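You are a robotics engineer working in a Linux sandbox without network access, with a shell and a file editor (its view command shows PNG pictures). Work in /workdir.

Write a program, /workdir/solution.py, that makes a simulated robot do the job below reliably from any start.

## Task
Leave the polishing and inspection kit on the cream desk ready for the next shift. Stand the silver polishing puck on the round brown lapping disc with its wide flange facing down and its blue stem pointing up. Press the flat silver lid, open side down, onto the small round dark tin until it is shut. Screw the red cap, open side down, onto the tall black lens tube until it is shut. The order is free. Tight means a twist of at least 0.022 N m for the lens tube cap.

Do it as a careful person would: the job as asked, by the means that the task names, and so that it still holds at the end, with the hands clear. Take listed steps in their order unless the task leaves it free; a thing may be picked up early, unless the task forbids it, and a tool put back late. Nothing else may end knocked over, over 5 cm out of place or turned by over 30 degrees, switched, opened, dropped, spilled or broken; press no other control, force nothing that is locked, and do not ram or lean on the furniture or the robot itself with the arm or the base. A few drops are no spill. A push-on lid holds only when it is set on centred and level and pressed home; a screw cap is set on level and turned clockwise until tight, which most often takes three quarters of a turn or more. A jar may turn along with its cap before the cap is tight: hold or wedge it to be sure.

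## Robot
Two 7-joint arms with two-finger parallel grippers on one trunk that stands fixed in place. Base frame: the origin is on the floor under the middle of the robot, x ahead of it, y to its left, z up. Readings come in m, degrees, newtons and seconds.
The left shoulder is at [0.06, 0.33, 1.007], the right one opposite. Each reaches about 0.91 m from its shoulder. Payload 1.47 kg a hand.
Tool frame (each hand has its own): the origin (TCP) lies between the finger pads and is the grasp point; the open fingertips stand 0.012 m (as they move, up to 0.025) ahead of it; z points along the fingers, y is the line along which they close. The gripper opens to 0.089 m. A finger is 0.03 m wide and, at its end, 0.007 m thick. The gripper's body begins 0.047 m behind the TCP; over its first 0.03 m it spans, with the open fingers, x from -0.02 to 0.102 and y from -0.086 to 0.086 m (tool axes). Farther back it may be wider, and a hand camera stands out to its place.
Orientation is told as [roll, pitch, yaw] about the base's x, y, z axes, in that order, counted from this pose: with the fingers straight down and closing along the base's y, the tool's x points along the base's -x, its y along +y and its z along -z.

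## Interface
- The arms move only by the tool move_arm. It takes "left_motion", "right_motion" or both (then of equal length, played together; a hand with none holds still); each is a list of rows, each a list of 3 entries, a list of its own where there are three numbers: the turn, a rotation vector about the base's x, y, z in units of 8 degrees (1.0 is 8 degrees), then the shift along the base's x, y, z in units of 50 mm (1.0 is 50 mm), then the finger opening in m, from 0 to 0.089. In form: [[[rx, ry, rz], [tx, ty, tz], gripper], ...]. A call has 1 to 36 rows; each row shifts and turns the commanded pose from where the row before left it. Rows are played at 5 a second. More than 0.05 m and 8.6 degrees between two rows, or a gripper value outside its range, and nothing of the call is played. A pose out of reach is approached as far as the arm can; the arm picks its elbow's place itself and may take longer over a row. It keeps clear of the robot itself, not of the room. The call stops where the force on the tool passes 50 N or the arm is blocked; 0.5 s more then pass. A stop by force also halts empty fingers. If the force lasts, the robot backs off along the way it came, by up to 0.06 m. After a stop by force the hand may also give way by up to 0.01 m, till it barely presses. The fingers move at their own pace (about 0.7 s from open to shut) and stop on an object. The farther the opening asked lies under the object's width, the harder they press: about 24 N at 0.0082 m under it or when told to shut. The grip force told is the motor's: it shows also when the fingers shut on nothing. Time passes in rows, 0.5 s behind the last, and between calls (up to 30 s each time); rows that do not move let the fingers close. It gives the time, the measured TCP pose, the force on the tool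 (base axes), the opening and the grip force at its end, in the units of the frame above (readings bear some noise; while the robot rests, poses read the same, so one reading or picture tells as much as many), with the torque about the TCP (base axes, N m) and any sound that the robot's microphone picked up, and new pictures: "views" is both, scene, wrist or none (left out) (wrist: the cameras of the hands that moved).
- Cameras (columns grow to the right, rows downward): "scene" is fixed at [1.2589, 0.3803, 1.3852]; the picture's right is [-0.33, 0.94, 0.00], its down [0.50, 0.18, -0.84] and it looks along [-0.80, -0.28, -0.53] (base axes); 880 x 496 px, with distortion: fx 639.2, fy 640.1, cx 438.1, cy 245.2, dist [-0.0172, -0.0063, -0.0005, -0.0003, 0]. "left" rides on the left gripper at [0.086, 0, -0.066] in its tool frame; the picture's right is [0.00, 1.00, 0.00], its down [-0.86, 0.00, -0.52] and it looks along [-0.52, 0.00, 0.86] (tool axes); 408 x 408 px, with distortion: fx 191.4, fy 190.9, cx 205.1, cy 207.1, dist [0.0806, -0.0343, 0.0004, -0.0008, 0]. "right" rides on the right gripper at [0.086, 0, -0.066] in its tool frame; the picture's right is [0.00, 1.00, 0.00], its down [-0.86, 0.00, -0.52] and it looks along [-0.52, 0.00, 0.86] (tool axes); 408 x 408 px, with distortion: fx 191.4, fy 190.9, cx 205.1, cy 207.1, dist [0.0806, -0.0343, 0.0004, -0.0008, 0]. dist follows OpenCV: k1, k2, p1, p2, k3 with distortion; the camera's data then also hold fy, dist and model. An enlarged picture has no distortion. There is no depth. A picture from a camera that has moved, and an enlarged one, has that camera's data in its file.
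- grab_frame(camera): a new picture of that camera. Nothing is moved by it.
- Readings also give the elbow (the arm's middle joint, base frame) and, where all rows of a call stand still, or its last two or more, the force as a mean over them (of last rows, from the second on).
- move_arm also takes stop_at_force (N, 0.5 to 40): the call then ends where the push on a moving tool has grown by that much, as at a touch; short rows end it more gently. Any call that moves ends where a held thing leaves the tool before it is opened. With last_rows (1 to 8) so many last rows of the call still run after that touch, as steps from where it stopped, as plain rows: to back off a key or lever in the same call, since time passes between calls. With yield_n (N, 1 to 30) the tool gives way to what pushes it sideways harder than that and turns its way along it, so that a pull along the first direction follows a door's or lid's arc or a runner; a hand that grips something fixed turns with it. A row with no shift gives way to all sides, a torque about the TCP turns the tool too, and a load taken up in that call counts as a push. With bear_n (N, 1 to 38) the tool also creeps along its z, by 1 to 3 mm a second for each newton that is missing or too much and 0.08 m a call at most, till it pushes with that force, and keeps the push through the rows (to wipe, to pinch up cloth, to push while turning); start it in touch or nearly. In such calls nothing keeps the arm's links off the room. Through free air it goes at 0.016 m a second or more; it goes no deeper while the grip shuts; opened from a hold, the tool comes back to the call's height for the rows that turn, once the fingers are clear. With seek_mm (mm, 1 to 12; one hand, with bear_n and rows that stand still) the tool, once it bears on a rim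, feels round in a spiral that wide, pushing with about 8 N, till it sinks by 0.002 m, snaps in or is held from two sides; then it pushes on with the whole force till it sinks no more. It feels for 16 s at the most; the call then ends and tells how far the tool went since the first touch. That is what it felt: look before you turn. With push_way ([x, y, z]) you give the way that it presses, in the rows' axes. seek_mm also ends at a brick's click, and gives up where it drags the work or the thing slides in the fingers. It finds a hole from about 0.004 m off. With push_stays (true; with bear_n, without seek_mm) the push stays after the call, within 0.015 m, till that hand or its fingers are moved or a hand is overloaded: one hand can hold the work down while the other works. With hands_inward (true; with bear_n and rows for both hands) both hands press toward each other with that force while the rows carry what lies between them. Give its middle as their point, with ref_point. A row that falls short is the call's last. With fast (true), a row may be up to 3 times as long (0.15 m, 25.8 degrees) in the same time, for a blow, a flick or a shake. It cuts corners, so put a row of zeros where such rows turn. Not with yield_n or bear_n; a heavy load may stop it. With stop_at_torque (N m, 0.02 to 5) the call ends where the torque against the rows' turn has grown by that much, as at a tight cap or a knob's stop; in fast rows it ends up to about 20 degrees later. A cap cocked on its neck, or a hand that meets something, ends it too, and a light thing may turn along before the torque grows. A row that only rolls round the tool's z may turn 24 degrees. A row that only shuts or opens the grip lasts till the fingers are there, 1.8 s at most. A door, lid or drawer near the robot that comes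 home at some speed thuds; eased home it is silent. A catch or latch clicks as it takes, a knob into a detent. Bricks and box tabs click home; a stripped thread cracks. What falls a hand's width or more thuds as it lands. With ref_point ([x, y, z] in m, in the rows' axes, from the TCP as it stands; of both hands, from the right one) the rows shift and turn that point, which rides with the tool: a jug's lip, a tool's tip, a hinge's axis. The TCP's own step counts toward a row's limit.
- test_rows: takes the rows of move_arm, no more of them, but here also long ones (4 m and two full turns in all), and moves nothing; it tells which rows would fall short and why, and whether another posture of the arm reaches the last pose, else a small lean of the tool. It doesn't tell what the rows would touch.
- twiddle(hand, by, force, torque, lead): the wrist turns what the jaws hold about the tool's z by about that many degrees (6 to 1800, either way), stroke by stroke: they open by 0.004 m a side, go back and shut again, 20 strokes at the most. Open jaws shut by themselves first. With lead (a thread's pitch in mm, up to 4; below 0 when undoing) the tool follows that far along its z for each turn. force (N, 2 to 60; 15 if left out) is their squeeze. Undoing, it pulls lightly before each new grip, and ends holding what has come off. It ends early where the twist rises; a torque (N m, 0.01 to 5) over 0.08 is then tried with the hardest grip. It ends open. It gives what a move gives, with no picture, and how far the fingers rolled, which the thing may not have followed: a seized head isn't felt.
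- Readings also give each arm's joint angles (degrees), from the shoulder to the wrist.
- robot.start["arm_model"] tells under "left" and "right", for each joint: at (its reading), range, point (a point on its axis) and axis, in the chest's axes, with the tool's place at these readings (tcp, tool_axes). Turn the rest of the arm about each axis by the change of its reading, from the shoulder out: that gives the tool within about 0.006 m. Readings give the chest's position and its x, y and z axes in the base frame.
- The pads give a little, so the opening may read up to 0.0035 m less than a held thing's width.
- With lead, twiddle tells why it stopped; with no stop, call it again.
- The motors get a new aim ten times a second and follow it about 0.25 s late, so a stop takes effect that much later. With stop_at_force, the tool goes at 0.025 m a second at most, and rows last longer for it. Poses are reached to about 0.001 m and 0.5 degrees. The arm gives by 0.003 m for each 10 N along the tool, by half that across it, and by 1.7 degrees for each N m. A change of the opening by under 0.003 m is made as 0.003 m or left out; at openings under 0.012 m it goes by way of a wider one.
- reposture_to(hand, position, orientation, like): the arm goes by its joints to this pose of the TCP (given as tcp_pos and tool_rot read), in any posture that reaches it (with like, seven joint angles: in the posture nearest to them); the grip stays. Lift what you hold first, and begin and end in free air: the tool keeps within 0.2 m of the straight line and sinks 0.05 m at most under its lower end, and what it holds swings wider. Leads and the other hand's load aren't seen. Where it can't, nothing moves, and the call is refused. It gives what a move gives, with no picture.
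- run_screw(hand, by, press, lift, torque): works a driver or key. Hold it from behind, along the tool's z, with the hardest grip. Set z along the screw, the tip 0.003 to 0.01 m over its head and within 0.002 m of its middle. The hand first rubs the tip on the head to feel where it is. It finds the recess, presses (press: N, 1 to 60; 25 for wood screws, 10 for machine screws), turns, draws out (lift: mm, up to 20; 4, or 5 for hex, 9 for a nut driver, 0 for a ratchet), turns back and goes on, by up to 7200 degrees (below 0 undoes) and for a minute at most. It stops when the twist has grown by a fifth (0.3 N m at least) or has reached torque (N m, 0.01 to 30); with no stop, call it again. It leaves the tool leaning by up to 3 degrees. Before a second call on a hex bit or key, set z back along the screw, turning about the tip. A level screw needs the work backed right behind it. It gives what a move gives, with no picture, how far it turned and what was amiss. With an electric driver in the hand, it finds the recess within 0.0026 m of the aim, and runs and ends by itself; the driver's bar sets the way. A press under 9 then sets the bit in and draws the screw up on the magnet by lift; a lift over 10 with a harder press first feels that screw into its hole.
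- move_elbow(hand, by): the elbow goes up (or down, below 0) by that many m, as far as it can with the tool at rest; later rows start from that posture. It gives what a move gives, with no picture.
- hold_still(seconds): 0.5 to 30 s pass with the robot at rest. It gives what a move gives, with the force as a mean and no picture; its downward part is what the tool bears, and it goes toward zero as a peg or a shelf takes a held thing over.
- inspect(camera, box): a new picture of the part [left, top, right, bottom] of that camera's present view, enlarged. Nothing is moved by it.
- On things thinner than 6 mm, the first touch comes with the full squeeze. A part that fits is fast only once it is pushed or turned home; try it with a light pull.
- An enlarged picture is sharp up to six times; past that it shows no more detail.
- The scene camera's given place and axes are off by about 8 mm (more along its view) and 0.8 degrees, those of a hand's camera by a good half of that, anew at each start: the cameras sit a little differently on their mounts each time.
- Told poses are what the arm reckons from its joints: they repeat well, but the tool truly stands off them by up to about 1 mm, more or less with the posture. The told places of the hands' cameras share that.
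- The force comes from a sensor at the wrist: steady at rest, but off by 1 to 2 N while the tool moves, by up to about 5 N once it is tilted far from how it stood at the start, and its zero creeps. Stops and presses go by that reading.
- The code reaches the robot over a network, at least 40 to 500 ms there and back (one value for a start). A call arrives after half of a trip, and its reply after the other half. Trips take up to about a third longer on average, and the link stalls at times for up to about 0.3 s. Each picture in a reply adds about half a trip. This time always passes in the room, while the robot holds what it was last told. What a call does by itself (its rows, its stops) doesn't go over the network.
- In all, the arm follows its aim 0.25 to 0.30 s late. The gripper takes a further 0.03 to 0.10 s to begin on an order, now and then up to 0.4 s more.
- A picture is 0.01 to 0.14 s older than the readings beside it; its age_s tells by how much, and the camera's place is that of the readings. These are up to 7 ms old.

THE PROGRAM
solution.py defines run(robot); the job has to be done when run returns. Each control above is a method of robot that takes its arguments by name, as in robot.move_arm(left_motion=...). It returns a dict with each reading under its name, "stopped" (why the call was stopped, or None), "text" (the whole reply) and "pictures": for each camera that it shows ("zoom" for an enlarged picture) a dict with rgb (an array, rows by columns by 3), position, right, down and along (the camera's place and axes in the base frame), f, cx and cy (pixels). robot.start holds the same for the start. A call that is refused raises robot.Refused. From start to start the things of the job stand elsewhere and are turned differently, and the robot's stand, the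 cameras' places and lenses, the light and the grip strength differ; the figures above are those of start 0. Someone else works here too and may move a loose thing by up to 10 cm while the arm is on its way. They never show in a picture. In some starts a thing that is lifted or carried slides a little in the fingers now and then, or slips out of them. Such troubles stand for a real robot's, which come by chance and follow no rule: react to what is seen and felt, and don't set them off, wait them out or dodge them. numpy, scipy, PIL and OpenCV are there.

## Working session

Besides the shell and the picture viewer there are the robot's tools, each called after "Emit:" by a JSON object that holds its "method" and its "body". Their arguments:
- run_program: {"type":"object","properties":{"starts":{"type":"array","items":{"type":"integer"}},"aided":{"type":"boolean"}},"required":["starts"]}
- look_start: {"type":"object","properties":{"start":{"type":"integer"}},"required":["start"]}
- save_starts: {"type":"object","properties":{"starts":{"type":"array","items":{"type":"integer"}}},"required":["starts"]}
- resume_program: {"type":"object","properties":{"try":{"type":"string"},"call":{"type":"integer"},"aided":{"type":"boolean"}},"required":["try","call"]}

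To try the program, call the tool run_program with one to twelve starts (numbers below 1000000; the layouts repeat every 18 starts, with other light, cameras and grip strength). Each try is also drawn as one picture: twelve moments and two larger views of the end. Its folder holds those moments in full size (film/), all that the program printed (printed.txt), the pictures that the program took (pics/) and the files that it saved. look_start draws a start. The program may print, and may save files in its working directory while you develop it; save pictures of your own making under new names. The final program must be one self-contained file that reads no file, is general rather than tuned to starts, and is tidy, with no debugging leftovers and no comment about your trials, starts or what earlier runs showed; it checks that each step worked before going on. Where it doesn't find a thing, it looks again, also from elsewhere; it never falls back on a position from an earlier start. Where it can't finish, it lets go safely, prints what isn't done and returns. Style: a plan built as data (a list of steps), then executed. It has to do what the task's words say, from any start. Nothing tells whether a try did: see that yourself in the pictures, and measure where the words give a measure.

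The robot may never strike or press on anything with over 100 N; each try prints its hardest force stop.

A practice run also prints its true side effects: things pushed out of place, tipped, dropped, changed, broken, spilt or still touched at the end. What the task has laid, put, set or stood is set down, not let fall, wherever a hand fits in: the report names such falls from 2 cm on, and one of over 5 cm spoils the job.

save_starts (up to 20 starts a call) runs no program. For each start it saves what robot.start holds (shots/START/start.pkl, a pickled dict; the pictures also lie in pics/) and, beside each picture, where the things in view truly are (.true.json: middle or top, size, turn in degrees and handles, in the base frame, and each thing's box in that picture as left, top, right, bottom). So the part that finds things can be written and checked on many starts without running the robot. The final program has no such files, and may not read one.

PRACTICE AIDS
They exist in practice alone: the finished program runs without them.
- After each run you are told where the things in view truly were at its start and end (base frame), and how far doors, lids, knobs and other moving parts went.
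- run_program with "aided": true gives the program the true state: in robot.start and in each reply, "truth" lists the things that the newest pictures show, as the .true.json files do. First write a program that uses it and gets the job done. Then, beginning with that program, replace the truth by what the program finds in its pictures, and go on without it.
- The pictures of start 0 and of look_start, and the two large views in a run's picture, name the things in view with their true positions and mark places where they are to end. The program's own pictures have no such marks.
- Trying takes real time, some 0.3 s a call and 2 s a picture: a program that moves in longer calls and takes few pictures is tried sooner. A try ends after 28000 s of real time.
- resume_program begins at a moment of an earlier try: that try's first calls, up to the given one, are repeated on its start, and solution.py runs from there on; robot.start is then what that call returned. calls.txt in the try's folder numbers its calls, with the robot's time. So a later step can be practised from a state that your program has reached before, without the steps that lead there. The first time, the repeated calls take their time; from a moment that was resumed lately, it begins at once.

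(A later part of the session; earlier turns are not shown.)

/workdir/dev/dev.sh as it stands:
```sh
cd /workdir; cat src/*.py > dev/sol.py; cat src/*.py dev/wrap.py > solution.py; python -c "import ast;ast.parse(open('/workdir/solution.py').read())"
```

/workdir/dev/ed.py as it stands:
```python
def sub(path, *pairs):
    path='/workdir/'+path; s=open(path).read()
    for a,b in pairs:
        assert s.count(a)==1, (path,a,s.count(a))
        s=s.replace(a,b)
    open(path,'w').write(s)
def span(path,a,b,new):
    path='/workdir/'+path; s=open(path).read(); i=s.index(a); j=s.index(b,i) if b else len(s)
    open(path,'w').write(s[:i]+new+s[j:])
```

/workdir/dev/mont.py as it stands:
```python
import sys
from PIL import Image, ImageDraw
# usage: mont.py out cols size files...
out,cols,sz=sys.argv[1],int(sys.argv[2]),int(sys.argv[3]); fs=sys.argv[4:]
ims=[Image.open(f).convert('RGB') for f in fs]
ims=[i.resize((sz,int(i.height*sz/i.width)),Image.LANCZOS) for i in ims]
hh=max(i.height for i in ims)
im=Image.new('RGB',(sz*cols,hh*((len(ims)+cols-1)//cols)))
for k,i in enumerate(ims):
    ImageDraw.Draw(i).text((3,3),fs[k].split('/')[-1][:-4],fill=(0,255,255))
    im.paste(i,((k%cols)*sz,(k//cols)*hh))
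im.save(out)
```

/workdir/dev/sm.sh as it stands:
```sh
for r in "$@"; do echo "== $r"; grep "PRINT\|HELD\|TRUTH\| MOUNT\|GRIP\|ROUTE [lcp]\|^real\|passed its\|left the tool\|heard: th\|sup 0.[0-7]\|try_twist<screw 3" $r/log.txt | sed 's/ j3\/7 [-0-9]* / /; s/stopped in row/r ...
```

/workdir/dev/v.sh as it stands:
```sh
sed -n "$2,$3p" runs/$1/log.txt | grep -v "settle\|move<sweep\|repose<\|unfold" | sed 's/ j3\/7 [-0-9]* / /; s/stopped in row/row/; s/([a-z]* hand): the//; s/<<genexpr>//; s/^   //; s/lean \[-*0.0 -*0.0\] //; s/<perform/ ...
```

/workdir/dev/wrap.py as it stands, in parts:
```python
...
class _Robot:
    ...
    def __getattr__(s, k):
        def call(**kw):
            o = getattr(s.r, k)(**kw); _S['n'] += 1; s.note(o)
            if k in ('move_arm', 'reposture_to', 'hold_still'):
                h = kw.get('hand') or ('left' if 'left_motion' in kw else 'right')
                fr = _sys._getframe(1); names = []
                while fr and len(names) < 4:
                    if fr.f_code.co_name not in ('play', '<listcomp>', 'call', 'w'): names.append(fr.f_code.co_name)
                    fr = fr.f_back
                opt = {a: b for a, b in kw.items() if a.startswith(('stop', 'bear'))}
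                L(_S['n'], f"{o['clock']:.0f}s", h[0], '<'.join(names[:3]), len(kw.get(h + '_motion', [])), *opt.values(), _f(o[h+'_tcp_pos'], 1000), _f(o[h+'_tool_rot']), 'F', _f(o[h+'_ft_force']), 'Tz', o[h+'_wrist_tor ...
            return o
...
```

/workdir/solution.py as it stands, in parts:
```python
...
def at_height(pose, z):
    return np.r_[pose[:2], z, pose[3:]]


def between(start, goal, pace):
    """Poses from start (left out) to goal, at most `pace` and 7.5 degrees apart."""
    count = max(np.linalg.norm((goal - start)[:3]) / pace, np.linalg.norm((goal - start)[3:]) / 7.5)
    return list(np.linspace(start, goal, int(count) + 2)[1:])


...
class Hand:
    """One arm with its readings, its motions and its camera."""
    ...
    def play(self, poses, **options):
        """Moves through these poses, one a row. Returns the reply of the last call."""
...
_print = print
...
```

```bash
cd /workdir && for s in 36 46 48; do echo "=== $s"; a=$(grep -n "GRIP cap" runs/020_start$s/log.txt | head -1 | cut -d: -f1); b=$(grep -n "done: screw" runs/020_start$s/log.txt | cut -d: -f1); if [ $s = 36 ]; then sh dev/v.sh 020_start$s $a $b 150; else sh dev/v.sh 020_start$s $a $b 150 | grep "bear<" ; fi; done
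```

```text
=== 36
GRIP cap right [-142.3 0.0] bearing -2 room 17.6 0.7s
143 257s r grip<run 2 [404.5 -489.8 1077.3] [0.0 0.0 155.0] F [0.2 0.3 0.2] Tz 0.0 g 47.5 0.0 13 
145 265s r move<go<hover 27 [517.1 -349.4 836.4] [0.1 0.3 37.4] F [0.0 0.2 0.5] Tz 0.01 g 47.5 141 
FIT 17 cap [516.38 -349.88 751.07] d [-1.6 -1.9 0.5] sup 1.00 true [0.515, -0.35] 0.75 0
147 266s r move<take 1 [517.1 -349.3 836.9] [-0.2 -0.2 37.9] F [0.0 0.4 0.6] Tz 0.0 g 47.5 140 
148 270s r move<touch_down<take 12 5 [514.9 -350.0 779.8] [0.1 0.3 37.9] F [0.6 0.6 0.5] Tz 0.01 g 47.5 141 
153 276s r touch_down<take 19 3 [517.1 -350.3 773.2] [0.0 0.0 37.7] F [0.3 0.2 0.6] Tz 0.01 g 48.1 141 row 13  force on the t
155 278s r grip<take 2 [515.8 -349.4 776.3] [-0.1 0.0 37.7] F [-0.1 0.6 0.3] Tz 0.0 g 34.8 28.1 142 
REMOUNT left [-2.8 -1.4 -3.6] [-0.25 0.00 -0.42] z750.2
REMOUNT right [-0.1 -1.5 -2.3] [0.14 0.43 -0.20] z750.2
HELD cap [1.6 0.1 -0.3] tilt 1
156 285s r move<go<hover 27 [555.5 -347.9 899.8] [0.3 0.1 177.8] F [0.1 0.1 -0.4] Tz 0.0 g 34.8 2 
FIT 18 tube [600.73 -352.11 751.23] d [0.2 -2.3 1.0] sup 0.99 true [0.599, -0.352] 0.75 0
158 286s r move<land<set_on 3 [601.5 -352.2 900.1] [-0.2 0.0 178.2] F [0.7 0.2 0.1] Tz 0.0 g 34.8 2 
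159 287s r move<touch_down<land 2 5 [600.5 -352.0 890.8] [-0.2 0.0 177.7] F [0.2 0.4 0.3] Tz 0.01 g 34.8 2 
HELD cap [1.4 0.7 1.8] tilt 0
160 292s r touch_down<land<set_on 28 3 [600.7 -352.5 877.7] [0.3 0.0 177.7] F [0.1 0.3 0.3] Tz 0.0 g 34.8 3 row 21  force on the t
161 294s r grip<release<set_on 2 [600.7 -352.6 879.0] [0.3 0.1 177.7] F [0.1 0.2 0.1] Tz 0.0 g 47.5 0.0 3 
GRIP cap right [-2.3 0.0] bearing -2 room 10.6 0.6s
162 295s r grip<run 2 [600.6 -352.6 879.0] [0.3 0.1 177.7] F [0.2 0.2 0.1] Tz 0.0 g 47.5 0.0 3 
163 297s r move<go<hover 3 [600.7 -351.8 938.3] [0.0 0.0 177.7] F [-0.4 -0.2 -0.1] Tz 0.01 g 47.5 2 
FIT 19 cap [603.39 -352.32 853.29] d [2.7 -0.2 1.1] sup 1.00 true [0.602, -0.352] 0.852 0
165 302s r move<screw 21 [600.9 -352.0 938.2] [0.0 -0.1 -27.5] F [0.1 0.4 0.4] Tz 0.01 g 47.5 -150 
FIT 20 cap [602.64 -351.80 853.61] d [-0.8 0.5 1.4] sup 1.00 true [0.602, -0.352] 0.852 0
167 303s r move<take<screw 1 [603.0 -351.6 938.3] [0.0 -0.1 -27.5] F [-0.1 0.3 0.0] Tz 0.0 g 47.5 -149 
168 306s r move<take<screw 13 5 [602.7 -351.4 876.9] [0.0 0.0 -26.9] F [0.2 0.2 0.0] Tz 0.01 g 47.5 -148 
169 308s r grip<take<screw 2 [603.0 -351.3 877.2] [-0.3 0.3 -26.9] F [0.2 0.5 0.1] Tz 0.01 g 34.8 27.6 -148 
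HELD cap [0.2 -0.5 -0.5] tilt 0
170 310s r bear<screw 8 13 [602.7 -351.5 875.9] [0.3 -0.4 -26.9] F [-0.4 0.5 12.8] Tz -0.01 g 34.8 -148 
171 311s r bear<screw 36 13 0.035 [603.4 -351.7 875.8] [0.0 -0.6 -30.1] F [0.3 0.2 0.3] Tz 0.0 g 34.8 -145 row 2  torque grew by 
172 313s r bear<try_twist<screw 8 13 [603.9 -351.7 875.7] [0.1 -1.2 -30.2] F [-1.2 -0.1 13.8] Tz 0.0 g 34.8 -145 
173 315s r bear<try_twist<screw 3 13 [604.7 -354.0 875.7] [0.2 -1.3 -45.1] F [0.8 -2.3 13.8] Tz 0.04 g 34.8 -130 
174 316s r move<ease_off<screw 1 [604.5 -353.2 875.8] [0.1 -0.9 -45.3] F [0.8 -0.9 5.1] Tz 0.0 g 34.8 -130 
175 317s r grip<release<screw 2 [604.3 -353.1 875.8] [0.0 -0.9 -45.2] F [0.2 0.5 0.2] Tz 0.0 g 47.5 0.0 -130 
176 318s r move<screw 2 [602.6 -351.6 912.5] [-0.1 -0.7 -45.3] F [-0.1 0.0 0.2] Tz 0.0 g 47.5 -131 
FIT 21 cap [605.15 -351.63 851.28] d [0.3 1.8 -0.9] sup 1.00 true [0.604, -0.353] 0.85 0
178 323s r move<take 19 [604.6 -352.2 913.0] [0.1 0.1 177.8] F [-0.1 0.4 0.2] Tz 0.0 g 47.5 1 
179 326s r move<take 8 5 [605.3 -351.1 875.7] [0.1 0.1 177.8] F [0.1 0.3 0.6] Tz 0.01 g 47.5 1 
181 328s r grip<take 2 [605.6 -351.4 877.1] [-0.4 0.0 177.3] F [0.5 0.3 0.0] Tz 0.01 g 34.8 27.8 1 
HELD cap [-0.7 0.3 -1.7] tilt 1
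182 330s r move<go<hover 6 [560.1 -352.3 898.0] [0.0 0.1 177.8] F [0.4 0.4 0.2] Tz 0.0 g 34.8 0 
FIT 22 tube [599.54 -352.15 751.13] d [-5.3 1.3 0.9] sup 1.00 true [0.598, -0.352] 0.75 0
184 332s r move<land<set_on 2 [600.3 -352.1 898.0] [0.0 0.1 177.4] F [-0.1 0.4 0.3] Tz 0.01 g 34.8 1 
185 333s r move<touch_down<land 2 5 [599.5 -352.1 890.0] [0.2 -0.3 177.3] F [0.2 0.9 0.1] Tz 0.0 g 34.8 1 
186 337s r touch_down<land<set_on 29 3 [599.4 -351.2 879.6] [0.1 -0.3 177.3] F [0.2 0.3 0.6] Tz 0.01 g 34.8 2 row 19  force on the t
188 340s r touch_down<land<set_on 15 3 [600.1 -352.9 879.8] [0.0 0.2 177.8] F [0.4 0.2 0.5] Tz 0.01 g 34.8 1 row 8  force on the to
189 342s r grip<release<set_on 2 [600.1 -352.9 879.8] [0.0 0.2 177.8] F [0.6 0.2 0.0] Tz 0.01 g 47.5 0.0 1 
GRIP cap right [-2.4 0.0] bearing -2 room 10.6 0.6s
190 344s r grip<run 2 [600.1 -352.9 879.8] [0.0 0.2 177.8] F [0.5 0.2 0.0] Tz 0.01 g 47.5 0.0 1 
191 345s r move<go<hover 3 [599.6 -351.5 937.9] [0.0 -0.1 177.8] F [-0.1 0.2 -0.3] Tz 0.01 g 47.5 1 
FIT 23 cap [601.15 -353.62 853.43] d [1.6 -1.5 1.2] sup 1.00 true [0.599, -0.353] 0.852 0
193 350s r move<screw 21 [599.9 -352.2 938.3] [-0.2 -0.2 -27.4] F [0.4 0.4 0.0] Tz 0.0 g 47.5 -151 
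FIT 24 cap [600.17 -353.06 853.34] d [-1.0 0.6 1.1] sup 1.00 true [0.599, -0.353] 0.852 0
195 351s r move<take<screw 1 [599.5 -353.1 938.6] [0.2 0.0 -27.0] F [0.4 0.5 0.4] Tz 0.01 g 47.5 -152 
196 355s r move<take<screw 13 5 [600.8 -353.0 875.7] [-0.1 0.0 -27.2] F [0.1 0.6 -0.1] Tz 0.0 g 47.5 -150 
199 358s r grip<take<screw 2 [600.2 -353.1 876.5] [0.0 -0.1 -27.2] F [0.2 0.5 0.6] Tz 0.0 g 34.8 27.6 -150 
HELD cap [0.4 -0.4 0.2] tilt 0
200 360s r bear<screw 8 13 [600.1 -353.5 876.5] [0.1 -0.5 -27.2] F [-1.5 -0.5 13.2] Tz 0.0 g 34.8 -150 
201 368s r bear<screw 36 13 0.035 [600.1 -353.1 874.8] [-0.4 -0.2 67.0] F [0.7 0.4 11.8] Tz 0.01 g 34.8 105 
202 370s r bear<screw 6 13 0.035 [600.5 -353.3 874.5] [-0.3 -0.5 22.7] F [0.5 -0.3 12.2] Tz 0.0 g 34.8 147 
203 371s r move<ease_off<screw 1 [599.6 -353.4 874.5] [0.0 -0.4 22.6] F [1.4 -0.4 4.2] Tz 0.01 g 34.8 147 
204 373s r grip<release<screw 2 [599.5 -353.3 874.6] [-0.1 -0.4 22.7] F [0.5 -0.1 0.2] Tz 0.0 g 47.5 0.1 147 
205 374s r move<screw 2 [598.6 -353.7 910.6] [0.5 -0.1 22.6] F [0.7 0.5 0.2] Tz 0.0 g 47.5 148 
206 382s r move<screw 36 [598.5 -352.9 910.8] [-0.2 -0.4 -71.1] F [-0.3 -0.1 -0.2] Tz 0.0 g 47.5 -109 
207 384s r move<screw 6 [598.6 -352.4 910.9] [-0.2 -0.5 -26.7] F [0.2 0.4 0.2] Tz 0.0 g 47.5 -152 
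FIT 25 cap [600.02 -352.83 851.79] d [0.3 0.5 -0.4] sup 1.00 true [0.599, -0.353] 0.851 0
209 385s r move<take<screw 1 [600.1 -353.7 911.1] [-0.1 0.2 -27.4] F [0.2 0.3 0.1] Tz 0.0 g 47.5 -152 
210 387s r move<take<screw 7 5 [599.7 -352.7 876.6] [0.2 -0.1 -27.3] F [0.3 0.2 0.3] Tz 0.01 g 47.5 -152 
211 389s r grip<take<screw 2 [599.6 -352.7 876.4] [0.2 -0.1 -27.3] F [0.2 0.3 0.4] Tz 0.01 g 34.8 27.9 -152 
HELD cap [0.6 0.2 -0.8] tilt 1
212 391s r bear<screw 8 13 [600.0 -352.9 876.4] [0.2 -0.6 -27.4] F [-1.9 -0.2 14.4] Tz 0.01 g 34.8 -152 
213 394s r bear<screw 36 13 0.035 [601.0 -351.6 876.1] [0.5 -0.5 -78.6] F [0.3 0.5 0.8] Tz 0.0 g 34.8 -102 row 8  torque grew by 
214 396s r bear<try_twist<screw 8 13 [601.5 -351.7 876.1] [0.4 -0.5 -78.6] F [-2.2 0.6 13.3] Tz 0.0 g 34.8 -102 
215 397s r bear<try_twist<screw 3 13 [602.8 -350.8 876.1] [0.5 -0.4 -93.5] F [0.8 1.9 13.3] Tz 0.07 g 34.8 -87 
216 398s r move<ease_off<screw 1 [602.8 -351.7 876.2] [-0.3 -0.1 -93.9] F [1.7 1.0 5.1] Tz 0.03 g 34.8 -87 
217 400s r grip<release<screw 2 [602.8 -351.7 876.3] [-0.2 -0.1 -93.9] F [0.0 0.3 0.5] Tz 0.0 g 47.5 0.1 -87 
218 401s r move<screw 2 [600.1 -352.0 913.3] [-0.7 -0.2 -93.9] F [0.3 0.5 0.2] Tz 0.0 g 47.5 -87 
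FIT 26 cap [602.86 -349.77 851.49] d [0.2 2.3 -0.7] sup 0.99 true [0.601, -0.351] 0.85 0
PRINT done: screw the cap onto the lens tube
=== 46
171 290s r bear<screw 8 13 [562.4 -402.0 875.4] [0.0 -0.7 -33.1] F [-0.7 0.8 13.9] Tz -0.01 g 34.5 -154 
172 299s r bear<screw 36 13 0.035 [562.3 -402.7 873.5] [-0.5 -0.4 61.6] F [0.5 0.0 13.0] Tz 0.02 g 34.5 105 
173 301s r bear<screw 6 13 0.035 [562.7 -402.3 873.2] [-0.3 -0.4 17.0] F [0.6 0.5 12.7] Tz 0.0 g 34.5 148 
183 321s r bear<screw 8 13 [562.6 -402.6 876.0] [-0.1 -0.8 -33.2] F [-0.5 0.6 13.8] Tz -0.02 g 34.8 -155 
184 323s r bear<screw 36 13 0.035 [562.8 -402.5 875.7] [0.2 -0.3 -69.2] F [0.2 -0.2 0.3] Tz 0.0 g 34.8 -120 row 6  torque grew by 
185 325s r bear<try_twist<screw 8 13 [563.4 -402.2 875.5] [0.3 -0.5 -69.2] F [-2.3 1.1 13.7] Tz -0.03 g 34.8 -120 
186 326s r bear<try_twist<screw 3 13 [564.3 -402.4 875.5] [0.2 -0.4 -84.0] F [-0.4 1.4 13.0] Tz 0.02 g 34.8 -105 
=== 48
296 510s r bear<screw 8 13 [556.9 -164.6 877.8] [0.1 -0.4 -6.8] F [-1.4 -1.5 14.2] Tz 0.01 g 34.7 -149 
297 518s r bear<screw 36 13 0.035 [557.5 -166.6 875.9] [-0.4 -0.1 87.6] F [-0.1 -2.6 14.1] Tz 0.02 g 34.7 108 
298 519s r bear<screw 6 13 0.035 [556.5 -166.2 875.6] [-0.4 -0.2 43.3] F [0.9 -0.8 12.0] Tz 0.01 g 34.7 152 
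309 540s r bear<screw 8 13 [557.0 -164.8 877.1] [0.3 -0.6 -6.7] F [-0.8 -1.6 13.9] Tz 0.01 g 34.4 -151 
310 542s r bear<screw 36 13 0.035 [556.3 -164.2 876.8] [0.4 -0.4 -58.3] F [0.5 -0.2 0.4] Tz 0.0 g 34.4 -100 row 8  torque grew by 
311 544s r bear<try_twist<screw 8 13 [556.8 -164.6 876.7] [0.7 -0.5 -58.4] F [-2.2 -1.8 14.0] Tz 0.02 g 34.4 -100 
312 546s r bear<try_twist<screw 3 13 [558.4 -162.6 876.7] [0.4 -0.2 -73.0] F [1.2 1.2 11.9] Tz 0.05 g 34.4 -86 
322 559s r bear<screw 8 13 [556.4 -164.6 877.3] [0.4 -0.2 -6.8] F [-1.1 -1.3 13.0] Tz 0.0 g 34.7 -151 
323 560s r bear<screw 36 13 0.035 [557.2 -163.7 877.2] [0.3 -0.1 -11.6] F [0.8 -0.4 0.4] Tz 0.01 g 34.7 -146 row 3  torque grew by 
324 562s r bear<try_twist<screw 8 13 [557.5 -163.2 877.1] [0.1 -0.6 -11.6] F [-1.3 -0.8 13.8] Tz 0.01 g 34.7 -146 
325 563s r bear<try_twist<screw 3 13 [558.1 -162.0 877.3] [0.4 -0.9 -26.4] F [2.1 1.0 12.2] Tz 0.03 g 34.7 -131 
334 574s r bear<screw 8 13 [556.7 -163.2 876.5] [0.2 -0.5 -6.6] F [-1.0 -1.8 14.1] Tz 0.01 g 34.7 -151 
335 575s r bear<screw 36 13 0.035 [556.6 -163.3 876.5] [0.1 -0.5 -8.0] F [0.2 -0.7 2.2] Tz 0.0 g 34.7 -149 row 2  torque grew by 
336 578s r bear<try_twist<screw 8 13 [557.0 -162.8 876.3] [0.1 -1.0 -8.1] F [-1.7 -1.6 14.1] Tz 0.01 g 34.7 -149 
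337 579s r bear<try_twist<screw 3 13 [557.7 -160.7 876.4] [0.6 -1.1 -22.5] F [0.3 1.9 11.1] Tz 0.07 g 34.7 -135 
```

```bash
cd /workdir && python dev/mont.py /tmp/m.png 5 300 runs/020_start48/fit0[1-7]_*.jpg runs/020_start48/fit{09,10,11,12}_*.jpg runs/020_start51/fit1[3-7]_*.jpg runs/020_start53/fit13_*.jpg runs/020_start39/fit{13,23}_*.jpg 2>&1 | tail -1
```

```text
(no output)
```

View /tmp/m.png

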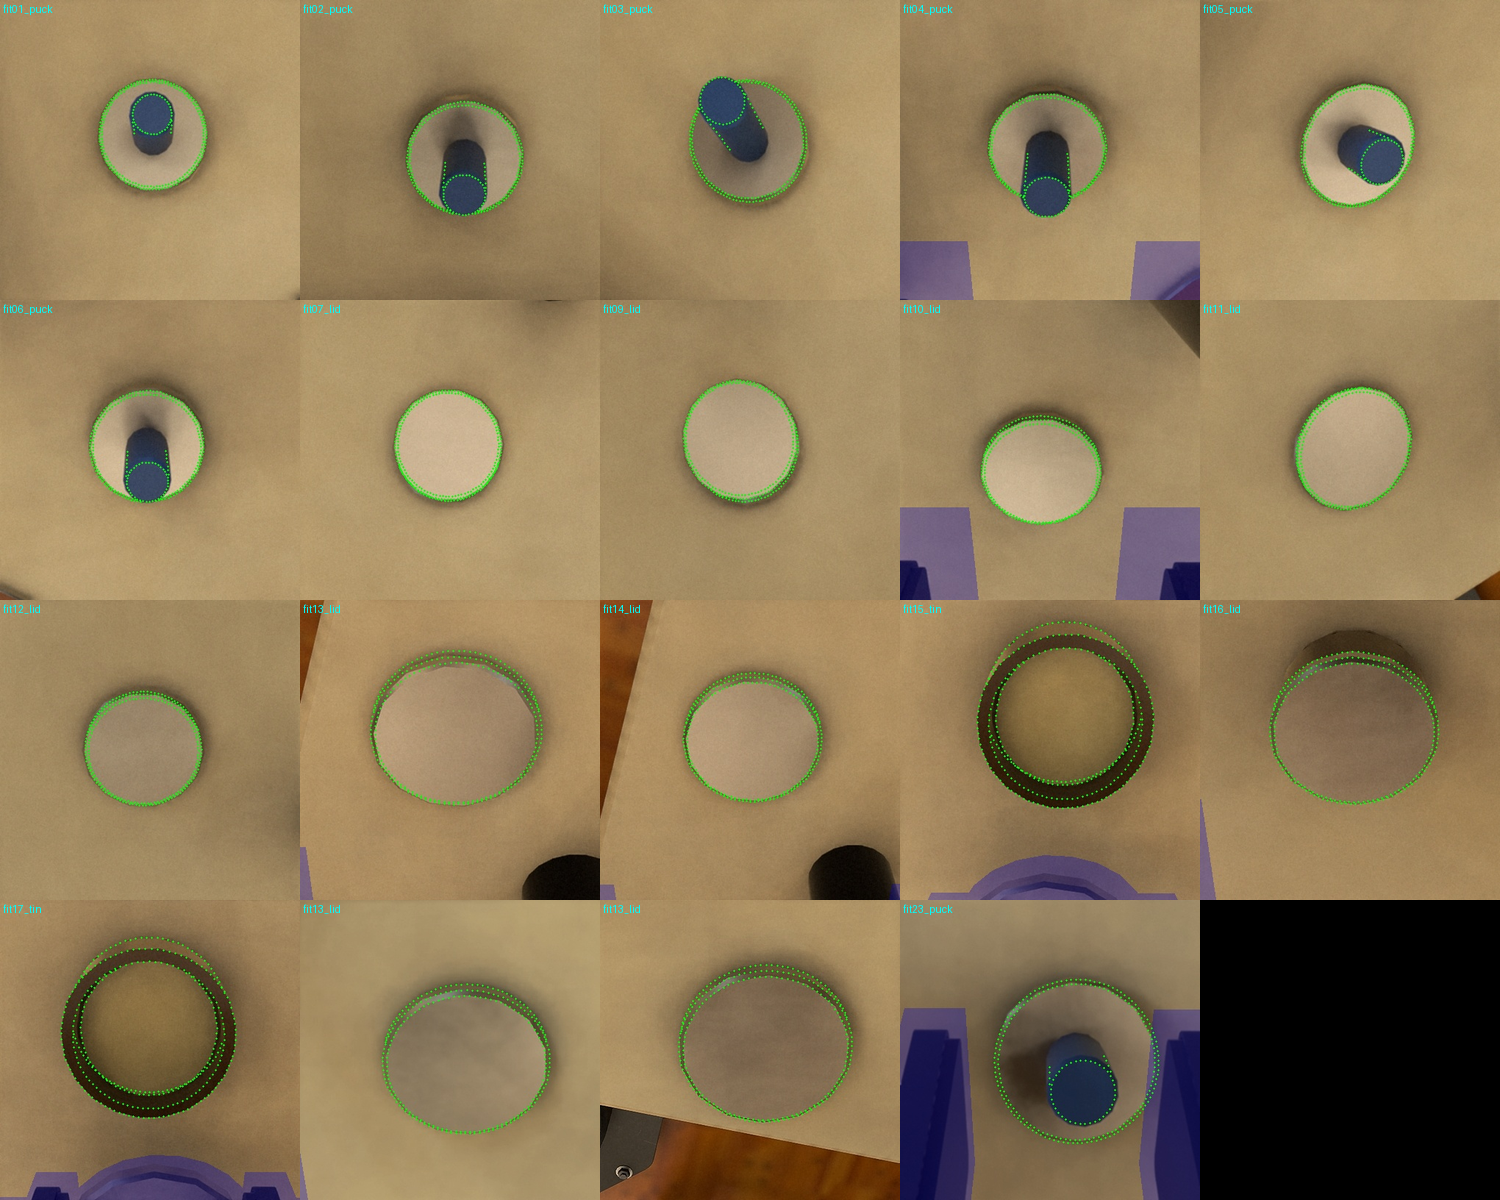

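```bash
cd /workdir && head -c 600 runs/020_start36/calls.txt; echo; grep -n "50 N\|limit" runs/020_start36/calls.txt | head; for s in 20 22 36 39 42 44 46 47 48 49 51 53; do echo -n "$s: "; grep "bear<press" runs/020_start$s/log.txt | tail -1 | sed 's/ j3.7 [-0-9]* [-0-9]*//' | cut -c1-170; done; a=$(grep -n "GRIP lid" runs/020_start36/log.txt | tail -1 | cut -d: -f1); sh dev/v.sh 020_start36 $a $((a+20)) 150; for s in 44 51; do a=$(grep -n "TRUTH tube" runs/020_start$s/log.txt | head -1 | cut -d: -f1); sh dev/v.sh 020_start$s $((a-6)) $((a+10)) 150; done
```

```text
1 0.9 s move_arm
2 2.0 s move_arm
3 3.9 s move_arm
4 8.1 s reposture_to
5 9.0 s move_arm
6 10.3 s move_arm
7 12.0 s move_arm
8 15.9 s reposture_to
9 18.1 s reposture_to
10 20.6 s move_arm
11 20.8 s grab_frame
12 22.2 s move_arm
13 22.4 s grab_frame
14 23.9 s move_arm
15 24.1 s grab_frame
16 25.5 s move_arm
17 25.6 s grab_frame
18 27.0 s move_arm
19 27.2 s grab_frame
20 28.6 s move_arm
21 28.8 s grab_frame
22 30.1 s move_arm
23 30.3 s grab_frame
24 31.8 s move_arm
25 32.0 s grab_frame
26 34.4 s move_arm
27 36.6 s reposture_to
28 39.1 s move_arm
29 39.3 s grab_frame
30 40.7 s move_arm
31 40.9 s 
20: 137 277s r bear<press<perform 10 25 [652.9 -96.9 795.4] [-0.1 0.8 -158.3] F [-4.4 -1.7 27.9] Tz 0.01 g 0.0  heard: snap
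22: 168 314s r bear<press<perform 10 25 [638.6 -50.1 795.0] [-0.1 0.6 175.9] F [-6.4 -3.1 28.2] Tz 0.0 g 0.0  heard: snap
36: 136 245s l bear<press<perform 10 25 [659.9 59.4 795.9] [-0.3 1.1 155.9] F [-4.8 3.0 27.3] Tz -0.02 g 0.0  heard: snap
39: 138 236s r bear<press<perform 10 25 [643.2 -21.2 795.3] [0.1 0.7 -142.0] F [-4.9 -2.7 26.8] Tz 0.02 g 0.0  heard: snap
42: 147 246s r bear<press<perform 10 18 [552.9 -115.2 795.3] [-0.2 0.6 -156.5] F [-3.1 -0.7 18.5] Tz -0.02 g 0.0  heard: snap
44: 137 247s r bear<press<perform 10 18 [679.5 -193.9 795.7] [0.2 0.4 -117.7] F [-3.0 -1.6 19.2] Tz 0.0 g 0.0  heard: snap
46: 138 233s r bear<press<perform 10 25 [712.3 -178.6 794.7] [-0.1 1.0 173.3] F [-4.6 -1.6 27.0] Tz 0.01 g 0.0  heard: snap
47: 139 229s r bear<press<perform 10 25 [602.1 2.2 796.2] [0.0 1.0 -148.7] F [-4.3 -3.0 27.0] Tz 0.0 g 0.0  heard: snap
48: 260 450s r bear<press<perform 10 18 [655.2 -232.7 795.6] [0.0 0.8 -170.9] F [-1.9 -0.5 19.1] Tz 0.01 g 0.0  heard: snap
49: 137 247s r bear<press<perform 10 25 [593.0 -71.8 795.9] [0.0 0.5 175.8] F [-5.5 -2.4 28.4] Tz 0.0 g 0.0  heard: snap
51: 157 260s r bear<press<perform 10 25 [595.5 -22.8 795.3] [0.1 0.6 -170.1] F [-4.6 -2.4 27.3] Tz -0.02 g 0.0  heard: snap
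53: 137 240s r bear<press<perform 10 32 [591.3 -105.2 795.3] [0.1 0.6 -157.3] F [-7.3 -3.7 34.8] Tz 0.01 g 0.0  heard: snap
GRIP lid left [-24.4 0.0] bearing -24 room 8.0 0.9s
128 227s l grip<run 2 [658.1 58.4 792.0] [-0.1 -0.1 155.4] F [-0.2 0.0 -0.1] Tz -0.01 g 54.0 0.0 0 
129 230s l move<go<hover 7 [658.6 58.3 852.3] [-0.2 0.1 155.9] F [0.1 -0.1 0.3] Tz -0.01 g 54.0 0 
FIT 15 lid [659.27 58.90 767.90] d [0.8 0.6 0.4] sup 0.94 true [0.658, 0.057] 0.767 0
131 231s l grip<press 2 [658.3 58.4 851.6] [-0.2 0.0 155.9] F [-0.3 0.0 -0.1] Tz -0.01 g 0.0 21.1 0 
132 234s l move<touch_down<press 10 5 [659.1 58.8 801.9] [0.3 0.2 155.9] F [0.0 0.1 0.0] Tz -0.01 g 0.0 0 
133 237s l touch_down<press 18 3 [659.5 59.5 797.1] [-0.2 0.0 155.9] F [-0.1 0.1 0.6] Tz -0.01 g 0.0 0 row 11  force on the to
134 240s l bear<press 10 10 [660.0 59.2 796.9] [-0.2 0.4 155.9] F [-2.2 1.7 11.4] Tz -0.02 g 0.0 0 
135 242s l bear<press 10 18 [660.0 59.3 796.6] [0.3 1.0 155.9] F [-2.7 2.5 18.7] Tz -0.02 g 0.0 0 
136 245s l bear<press 10 25 [659.9 59.4 795.9] [-0.3 1.1 155.9] F [-4.8 3.0 27.3] Tz -0.02 g 0.0 0  heard: snap
137 246s l move<press 1 [660.7 58.9 803.9] [0.3 0.3 155.9] F [0.0 -0.1 -0.2] Tz -0.01 g 0.0 0 
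138 247s l move<press 2 [660.9 58.8 851.9] [-0.1 0.0 155.9] F [-0.4 -0.1 -1.3] Tz -0.01 g 0.0 0 
139 248s l grip<press 2 [661.1 58.5 852.5] [-0.1 0.0 155.9] F [-0.1 0.0 -0.2] Tz -0.01 g 53.7 0.1 0 
FIT 16 lid [660.16 58.70 766.97] d [0.9 -0.2 -0.6] sup 0.97 true [0.659, 0.057] 0.766 0
PRINT done: press the lid onto the tin
141 252s l move<go<clear 15 [406.0 174.3 1076.7] [0.1 0.3 155.5] F [0.1 -0.2 -0.4] Tz -0.01 g 53.7 -1 
GRIP cap right [-142.3 0.0] bearing -2 room 17.6 0.7s
143 257s r grip<run 2 [404.5 -489.8 1077.3] [0.0 0.0 155.0] F [0.2 0.3 0.2] Tz 0.0 g 47.5 0.0 13 
145 265s r move<go<hover 27 [517.1 -349.4 836.4] [0.1 0.3 37.4] F [0.0 0.2 0.5] Tz 0.01 g 47.5 141 
REMOUNT right [-1.8 0.6 -4.4] [-0.12 0.10 0.16] z750.3
HELD cap [-1.2 -0.2 -0.2] tilt 0
154 281s r move<go<hover 14 [518.7 -359.0 900.3] [-0.2 -0.2 176.6] F [0.1 0.1 -0.1] Tz -0.01 g 34.6 0 
FIT 18 tube [563.43 -365.58 751.24] d [0.4 -3.6 0.9] sup 0.99 true [0.563, -0.364] 0.75 0
156 283s r move<land<set_on 3 [563.9 -365.9 900.1] [-0.2 -0.2 176.1] F [0.3 0.2 0.3] Tz -0.01 g 34.6 -1 
157 284s r move<touch_down<land 2 5 [564.5 -365.6 891.9] [0.2 -0.2 176.7] F [0.2 0.3 0.3] Tz 0.0 g 34.6 -1 
TRUTH tube [0.563, -0.364, 0.8] [0.564, -0.37, 0.801] tilt 4
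158 288s r touch_down<land<set_on 29 3 [564.6 -365.8 881.3] [0.2 -0.2 176.6] F [0.1 0.1 0.6] Tz -0.01 g 34.6 -1 row 20  force on the t
TRUTH tube [0.564, -0.37, 0.801] [0.564, -0.373, 0.8] tilt 1
TRUTH cap [0.563, -0.366, 0.86] [0.564, -0.372, 0.859] tilt 1
159 290s r grip<release<set_on 2 [564.1 -365.0 881.3] [0.2 -0.2 176.6] F [0.3 0.0 -0.1] Tz -0.01 g 47.5 0.0 -1 
GRIP cap right [-4.0 0.0] bearing -4 room 10.6 0.6s
160 292s r grip<run 2 [564.1 -365.0 881.3] [0.2 -0.2 176.6] F [0.1 -0.1 -0.2] Tz -0.01 g 47.5 0.1 -1 
161 293s r move<go<hover 3 [563.1 -365.9 937.6] [-0.1 0.0 175.7] F [-0.1 0.2 -0.2] Tz -0.01 g 47.5 0 
FIT 19 cap [565.06 -375.03 853.95] d [1.6 -9.4 1.6] sup 1.00 true [0.564, -0.374] 0.852 0
163 298s r move<screw 21 [563.8 -365.6 938.6] [0.1 -0.1 -29.2] F [0.0 0.2 -0.1] Tz -0.01 g 47.5 -154 
FIT 20 cap [563.46 -374.78 853.83] d [-1.6 0.2 1.5] sup 1.00 true [0.564, -0.374] 0.852 0
REMOUNT right [-0.1 7.0 -0.1] [-0.39 0.27 -0.03] z749.9
HELD cap [0.6 -0.1 0.6] tilt 0
174 289s r move<go<hover 15 [545.5 -219.9 899.8] [0.2 0.0 -167.2] F [0.8 0.0 0.0] Tz -0.01 g 34.9 1 
FIT 21 tube [590.48 -210.53 750.71] d [1.7 -0.3 0.8] sup 0.98 true [0.591, -0.212] 0.75 0
176 290s r move<land<set_on 3 [590.6 -210.8 899.2] [0.2 0.0 -167.2] F [0.8 0.1 0.1] Tz -0.01 g 34.9 2 
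177 291s r move<touch_down<land 2 5 [590.9 -210.1 891.4] [-0.3 0.1 -167.2] F [0.9 0.1 0.2] Tz 0.0 g 34.9 1 
TRUTH tube [0.591, -0.212, 0.8] [0.592, -0.206, 0.801] tilt 4
178 296s r touch_down<land<set_on 30 3 [590.7 -210.0 880.4] [0.2 -0.1 -167.2] F [0.8 0.3 0.9] Tz -0.01 g 34.9 2 row 20  force on the t
TRUTH tube [0.592, -0.206, 0.801] [0.593, -0.205, 0.8] tilt 0
TRUTH cap [0.591, -0.21, 0.86] [0.593, -0.205, 0.858] tilt 0
179 297s r grip<release<set_on 2 [590.8 -210.0 880.4] [0.2 -0.1 -167.2] F [0.9 0.2 0.3] Tz -0.01 g 47.7 0.1 2 
GRIP cap right [12.7 0.0] bearing 13 room 10.6 0.7s
180 299s r grip<run 2 [590.8 -210.0 880.4] [0.2 0.0 -167.2] F [0.8 0.0 0.2] Tz -0.01 g 47.7 0.1 2 
181 300s r move<go<hover 3 [589.6 -211.0 937.6] [-0.3 -0.2 -167.2] F [0.9 0.2 0.0] Tz -0.01 g 47.7 1 
FIT 22 cap [592.04 -203.28 853.32] d [1.6 7.2 1.4] sup 1.00 true [0.592, -0.205] 0.852 0
183 305s r move<screw 21 [589.9 -210.8 937.9] [-0.1 -0.4 -12.3] F [0.9 0.2 0.2] Tz -0.01 g 47.7 -150 
FIT 23 cap [590.41 -203.02 853.44] d [-1.6 0.3 1.5] sup 1.00 true [0.592, -0.205] 0.852 0
```

```bash
cd /workdir && grep -n "stopped in\|blocked\|short" runs/020_start36/log.txt | sed 's/ j3.7 [-0-9]* [-0-9]*//' | cut -c1-200; echo; grep -h "TRUTH" runs/01[0-8]*/log.txt runs/01[0-3]*/printed.txt 2>/dev/null | head; grep -H "TRUTH" runs/019_start2[357]/log.txt runs/019_start32/log.txt | cut -c1-140; grep -H "HELD" runs/019_start2[57]/log.txt runs/019_start32/log.txt | cut -c1-140; sh dev/v.sh 020_start36 1 12 170; sed -n 1,9p runs/020_start36/log.txt | cut -c1-200
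```

```text
96:119 210s l touch_down<take<perform 21 3 [526.5 -168.6 772.5] [-0.1 0.0 133.2] F [-0.1 -0.2 0.7] Tz 0.0 g 54.0 stopped in row 16 (left hand): the force on the to
106:126 224s l touch_down<land<set_on 23 3 [658.1 58.4 792.0] [-0.1 -0.1 155.4] F [-0.1 0.0 0.5] Tz -0.01 g 42.4 stopped in row 16 (left hand): the force on the to
114:133 237s l touch_down<press<perform 18 3 [659.5 59.5 797.1] [-0.2 0.0 155.9] F [-0.1 0.1 0.6] Tz -0.01 g 0.0 stopped in row 11 (left hand): the force on the to
136:153 276s r touch_down<take<perform 19 3 [517.1 -350.3 773.2] [0.0 0.0 37.7] F [0.3 0.2 0.6] Tz 0.01 g 48.1 stopped in row 13 (right hand): the force on the t
147:160 292s r touch_down<land<set_on 28 3 [600.7 -352.5 877.7] [0.3 0.0 177.7] F [0.1 0.3 0.3] Tz 0.0 g 34.8 stopped in row 21 (right hand): the force on the t
160:171 311s r bear<screw<perform 36 13 0.035 [603.4 -351.7 875.8] [0.0 -0.6 -30.1] F [0.3 0.2 0.3] Tz 0.0 g 34.8 stopped in row 2 (right hand): the torque grew by 
176:186 337s r touch_down<land<set_on 29 3 [599.4 -351.2 879.6] [0.1 -0.3 177.3] F [0.2 0.3 0.6] Tz 0.01 g 34.8 stopped in row 19 (right hand): the force on the t
178:188 340s r touch_down<land<set_on 15 3 [600.1 -352.9 879.8] [0.0 0.2 177.8] F [0.4 0.2 0.5] Tz 0.01 g 34.8 stopped in row 8 (right hand): the force on the to
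206:213 394s r bear<screw<perform 36 13 0.035 [601.0 -351.6 876.1] [0.5 -0.5 -78.6] F [0.3 0.5 0.8] Tz 0.0 g 34.8 stopped in row 8 (right hand): the torque grew by 
232:236 442s l touch_down<land<set_on 21 3 [557.6 166.8 791.8] [0.1 -0.1 161.7] F [0.0 0.2 0.2] Tz -0.01 g 15.9 stopped in row 13 (left hand): the force on the to

   TRUTH moved parts box [0.672, -0.598, 0.8] [0.76, -0.187, 0.775]
   TRUTH moved parts box [0.76, -0.187, 0.775] [0.672, -0.598, 0.8]
   TRUTH moved parts box [0.672, -0.598, 0.8] [0.76, -0.187, 0.775]
   TRUTH moved parts box [0.76, -0.187, 0.775] [0.672, -0.598, 0.8]
   TRUTH moved parts box [0.672, -0.598, 0.8] [0.76, -0.187, 0.775]
   TRUTH moved parts box [0.76, -0.187, 0.775] [0.672, -0.598, 0.8]
   TRUTH moved parts box [0.672, -0.598, 0.8] [0.76, -0.187, 0.775]
   TRUTH moved parts box [0.76, -0.187, 0.775] [0.672, -0.598, 0.8]
   TRUTH moved parts box [0.672, -0.598, 0.8] [0.76, -0.187, 0.775]
   TRUTH moved parts box [0.76, -0.187, 0.775] [0.672, -0.598, 0.8]
runs/019_start25/log.txt:   HELD puck [-0.4 0.7 -1.1] tilt 0
runs/019_start25/log.txt:   HELD lid [0.4 0.6 -0.4] tilt 0
runs/019_start25/log.txt:   HELD cap [-2.2 0.9 -2.4] tilt 0
runs/019_start25/log.txt:   HELD cap [1.2 -0.3 -0.1] tilt 0
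runs/019_start25/log.txt:   HELD cap [0.9 -0.3 -1.0] tilt 0
runs/019_start27/log.txt:   HELD lid [-1.6 0.5 -0.1] tilt 1
runs/019_start27/log.txt:   HELD cap [-0.3 -0.1 0.6] tilt 0
runs/019_start27/log.txt:   HELD cap [-1.5 0.6 0.9] tilt 0
runs/019_start27/log.txt:   HELD cap [-1.3 0.2 -0.2] tilt 0
runs/019_start27/log.txt:   HELD puck [0.3 -0.5 0.1] tilt 0
runs/019_start32/log.txt:   HELD lid [0.4 -0.1 -1.1] tilt 0
runs/019_start32/log.txt:   HELD cap [0.1 0.2 -0.7] tilt 0
runs/019_start32/log.txt:   HELD cap [-1.2 -0.4 -0.5] tilt 0
runs/019_start32/log.txt:   HELD cap [-0.6 -0.0 -1.5] tilt 0
runs/019_start32/log.txt:   HELD cap [-0.8 0.4 -2.5] tilt 0
runs/019_start32/log.txt:   HELD puck [0.3 -0.5 -0.9] tilt 1
1 1s l unfold<run<run 1 [400.0 541.5 1082.4] [0.1 0.0 0.0] F [0.0 0.0 0.0] Tz 0.0 g 88.8 j3/7 -1 148 
2 2s l unfold<run<run 2 [399.7 541.3 1119.5] [0.1 0.0 0.0] F [0.0 0.2 -0.2] Tz 0.0 g 88.8 j3/7 -1 148 
3 4s l unfold<run<run 6 [420.5 360.7 1169.9] [-0.2 0.0 0.1] F [-0.2 1.0 -0.4] Tz 0.0 g 88.8 j3/7 14 170 
4 8s l repose<unfold<run 0 [404.1 490.4 1076.8] [0.1 -0.2 -155.2] F [0.0 0.0 0.1] Tz 0.0 g 88.8 j3/7 -4 1 
5 9s r unfold<run<run 1 [404.5 -225.1 1028.6] [0.0 -0.1 -0.1] F [0.1 0.3 0.1] Tz -0.01 g 88.8 j3/7 -47 -138 
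6 10s r unfold<run<run 3 [403.8 -225.0 1120.2] [0.0 -0.1 -0.1] F [0.3 0.4 0.1] Tz -0.01 g 88.8 j3/7 -42 -140 
7 12s r unfold<run<run 5 [420.7 -360.3 1170.0] [0.1 -0.1 -0.1] F [0.3 0.0 -0.3] Tz 0.0 g 88.8 j3/7 -48 -155 
8 16s r repose<unfold<run 0 [404.2 -490.7 1076.9] [0.1 -0.1 154.9] F [0.3 0.2 -0.1] Tz 0.0 g 88.8 j3/7 -3 1 
9 18s l repose<sweep<survey 0 [351.1 85.5 1076.5] [-0.1 0.2 139.9] F [-0.1 0.3 -0.1] Tz 0.0 g 88.8 j3/7 3 -1 
```

```bash
cd /workdir && sh dev/dev.sh && cat >> solution.py <<'E'
def _run(robot):
    h = Hand(robot, 'right'); h.opening = 0.0
    rows = between(h.pose, at_height(h.pose, 0.8715), 0.0007)
    r = h.play(rows, stop_at_force=3, views='both')
    _print(len(rows), r['stopped'], r['right_tcp_pos'], r['right_ft_force'])
    for t in r['truth']:
        if 'tube' in t['name']: _print(t)
E
grep -n "^1[56][0-9] " runs/020_start36/calls.txt | sed -n 7,14p
```

```text
156:156 284.8 s move_arm
157:157 284.9 s inspect
158:158 286.3 s move_arm
159:159 287.4 s move_arm
160:160 292.2 s move_arm
161:161 293.5 s move_arm
162:162 295.2 s move_arm
163:163 296.6 s move_arm
```

Emit:
{"method": "resume_program", "body": {"try": "runs/020_start36", "call": 159, "aided": true}}

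```text
start 36: the program ran to its end; ended at 294 s after 4 calls; force stops 0; side effects: capped tube/cap is still touched; picture: runs/021_start36/film.png
truly, at the start (base frame, m): polishing puck middle [0.727, 0.172, 0.771], turned 160.0 degrees; lapping disc middle [0.556, 0.165, 0.752], turned 98.0 degrees; gel tin middle [0.657, 0.057, 0.758], turned -41.0 degrees; extra long lens tube middle [0.599, -0.352, 0.8], turned -142.0 degrees; gel tin lid middle [0.525, -0.17, 0.752], turned -90.0 degrees; lens tube cap middle [0.515, -0.35, 0.756], turned -90.0 degrees; mounted lens middle [0.6, 0.503, 0.756], turned -90.0 degrees; lens case middle [0.6, -0.441, 0.761], turned -90.0 degrees; stereo microscope power button middle [0.633, 0.433, 0.778], slid to -0.0 (shut 0.0, open 0.002); parts box middle [0.705, -0.15, 0.775], turned -90.0 degrees; spare lamp supply current dial middle [0.444, 0.863, 0.848], turned to 0.0 degrees (shut 0.0, open 180.0); microscope head middle [0.762, 0.363, 1.02], slid to 0.0238 (shut 0.0, open 0.024); microscope zoom knob middle [0.786, 0.41, 1.01], turned to 0.0 degrees (shut 0.0, open 120.0); spare amplifier middle [0.62, 0.89, 1.03], turned -108.0 degrees
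truly, at the end (base frame, m): polishing puck middle [0.727, 0.172, 0.771], turned 160.0 degrees; lapping disc middle [0.556, 0.165, 0.752], turned 98.0 degrees; gel tin middle [0.659, 0.057, 0.758], turned -41.0 degrees; extra long lens tube middle [0.599, -0.352, 0.8], turned -142.0 degrees; lens tube cap middle [0.602, -0.352, 0.858], turned 50.0 degrees; lens case middle [0.6, -0.441, 0.761], turned -90.0 degrees; parts box middle [0.617, -0.562, 0.8], turned -96.0 degrees; parts box middle [0.705, -0.15, 0.775], turned -90.0 degrees; hex driver middle [0.868, -0.426, 0.761], turned -95.0 degrees; tied patch cord middle [0.863, -0.214, 0.755], turned -90.0 degrees; mounted lens middle [0.6, 0.503, 0.756], turned -90.0 degrees; stereo microscope power button middle [0.633, 0.433, 0.778], slid to -0.0 (shut 0.0, open 0.002); microscope head middle [0.762, 0.363, 1.02], slid to 0.0238 (shut 0.0, open 0.024); microscope zoom knob middle [0.786, 0.41, 1.01], turned to 0.0 degrees (shut 0.0, open 120.0); gel tin lid middle [0.659, 0.057, 0.769], turned -68.0 degrees; tied patch cord middle [0.863, -0.014, 0.755], turned -95.0 degrees
truly, parts that move: stereo microscope power button slides from 0 (shut) to 2 (open) mm: -0 at the start, -0 to -0 on the way, -0 at the end; spare lamp supply current dial turns from 0 (shut) to 180 (open) degrees: 0 at the start, 0 to 0 on the way, 0 at the end; microscope head slides from 0 (shut) to 24 (open) mm: 23.8 at the start, 23.8 to 23.8 on the way, 23.8 at the end; microscope zoom knob turns from 0 (shut) to 120 (open) degrees: 0 at the start, 0 to 0 on the way, 0 at the end; microscope focus knob turns from 0 (shut) to 300 (open) degrees: 297.5 at the start, 297.5 to 297.5 on the way, 297.5 at the end
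29 stopped in row 22 (right hand): the force on the tool changed by as much as was asked; the commanded pose now lies on the row's line, as far along as the tool got [0.6008, -0.3518, 0.8775] [0.3, 0.7, 0.1]
{'name': 'extra long lens tube', 'centre': [0.599, -0.352, 0.8], 'size': [0.029, 0.029, 0.1], 'yaw': -142.0, 'tilt': 0, 'foot_top_z': [0.75, 0.85]}
{'name': 'lens tube cap', 'centre': [0.602, -0.352, 0.858], 'size': [0.035, 0.035, 0.012], 'yaw': 50.0, 'tilt': 0, 'foot_top_z': [0.852, 0.864]}
```

```bash
cd /workdir && python - <<'E'
import sys; sys.path.insert(0,'dev')
from ed import *
sub('dev/wrap.py',("(o['stopped'] or '')[:50],","__import__('re').sub(r'stopped in | \\(\\w+ hand\\)|the |on the tool |by as much.*|\\(the readings.*|; .*', '', o['stopped'] or '')[:70],"))
E
sed -i 's/passed its/limit/' dev/sm.sh; sed -i 's/grep "PRINT/grep -v REMOUNT $r\/log.txt | grep "PRINT/; s/screw 3" $r\/log.txt/screw 3"/' dev/sm.sh; cat dev/sm.sh | cut -c1-260; sh dev/dev.sh && cat >> solution.py <<'E'
def _run(robot):
    _print(robot.r.start['stopped'], robot.r.start['right_tcp_pos'])
E
```

```text
for r in "$@"; do echo "== $r"; grep -v REMOUNT $r/log.txt | grep "PRINT\|HELD\|TRUTH\| MOUNT\|GRIP\|ROUTE [lcp]\|^real\|limit\|left the tool\|heard: th\|sup 0.[0-7]\|try_twist<screw 3" | sed 's/ j3\/7 [-0-9]* / /; s/stopped in row/row/; s/^   //; s/ bearing.*
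```

Emit:
{"method": "resume_program", "body": {"try": "runs/020_start36", "call": 188}}

```text
start 36: the program ran to its end; ended at 342 s after 3 calls; force stops 1, the hardest at 50 N; side effects: capped tube/cap is still touched; picture: runs/022_start36/film.png
truly, at the start (base frame, m): polishing puck middle [0.727, 0.172, 0.771], turned 160.0 degrees; lapping disc middle [0.556, 0.165, 0.752], turned 98.0 degrees; gel tin middle [0.657, 0.057, 0.758], turned -41.0 degrees; extra long lens tube middle [0.599, -0.352, 0.8], turned -142.0 degrees; gel tin lid middle [0.525, -0.17, 0.752], turned -90.0 degrees; lens tube cap middle [0.515, -0.35, 0.756], turned -90.0 degrees; mounted lens middle [0.6, 0.503, 0.756], turned -90.0 degrees; lens case middle [0.6, -0.441, 0.761], turned -90.0 degrees; stereo microscope power button middle [0.633, 0.433, 0.778], slid to -0.0 (shut 0.0, open 0.002); parts box middle [0.705, -0.15, 0.775], turned -90.0 degrees; spare lamp supply current dial middle [0.444, 0.863, 0.848], turned to 0.0 degrees (shut 0.0, open 180.0); microscope head middle [0.762, 0.363, 1.02], slid to 0.0238 (shut 0.0, open 0.024); microscope zoom knob middle [0.786, 0.41, 1.01], turned to 0.0 degrees (shut 0.0, open 120.0); spare amplifier middle [0.62, 0.89, 1.03], turned -108.0 degrees
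truly, at the end (base frame, m): polishing puck middle [0.727, 0.172, 0.771], turned 160.0 degrees; lapping disc middle [0.556, 0.165, 0.752], turned 98.0 degrees; gel tin middle [0.659, 0.057, 0.758], turned -41.0 degrees; extra long lens tube middle [0.599, -0.353, 0.8], turned -150.0 degrees; lens tube cap middle [0.599, -0.352, 0.859], turned 33.0 degrees; lens case middle [0.6, -0.441, 0.761], turned -90.0 degrees; parts box middle [0.617, -0.562, 0.8], turned -96.0 degrees; parts box middle [0.705, -0.15, 0.775], turned -90.0 degrees; hex driver middle [0.868, -0.426, 0.761], turned -95.0 degrees; tied patch cord middle [0.863, -0.214, 0.755], turned -90.0 degrees; mounted lens middle [0.6, 0.503, 0.756], turned -90.0 degrees; stereo microscope power button middle [0.633, 0.433, 0.778], slid to -0.0 (shut 0.0, open 0.002); microscope head middle [0.762, 0.363, 1.02], slid to 0.0238 (shut 0.0, open 0.024); microscope zoom knob middle [0.786, 0.41, 1.01], turned to 0.0 degrees (shut 0.0, open 120.0); gel tin lid middle [0.659, 0.057, 0.769], turned -68.0 degrees; tied patch cord middle [0.863, -0.014, 0.755], turned -95.0 degrees
truly, parts that move: stereo microscope power button slides from 0 (shut) to 2 (open) mm: -0 at the start, -0 to -0 on the way, -0 at the end; spare lamp supply current dial turns from 0 (shut) to 180 (open) degrees: 0 at the start, 0 to 0 on the way, 0 at the end; microscope head slides from 0 (shut) to 24 (open) mm: 23.8 at the start, 23.8 to 23.8 on the way, 23.8 at the end; microscope zoom knob turns from 0 (shut) to 120 (open) degrees: 0 at the start, 0 to 0 on the way, 0 at the end
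stopped in row 8 (right hand): the force on the tool changed by as much as was asked; the commanded pose now lies on the row's line, as far along as the tool got [0.6, -0.3527, 0.8797]
```

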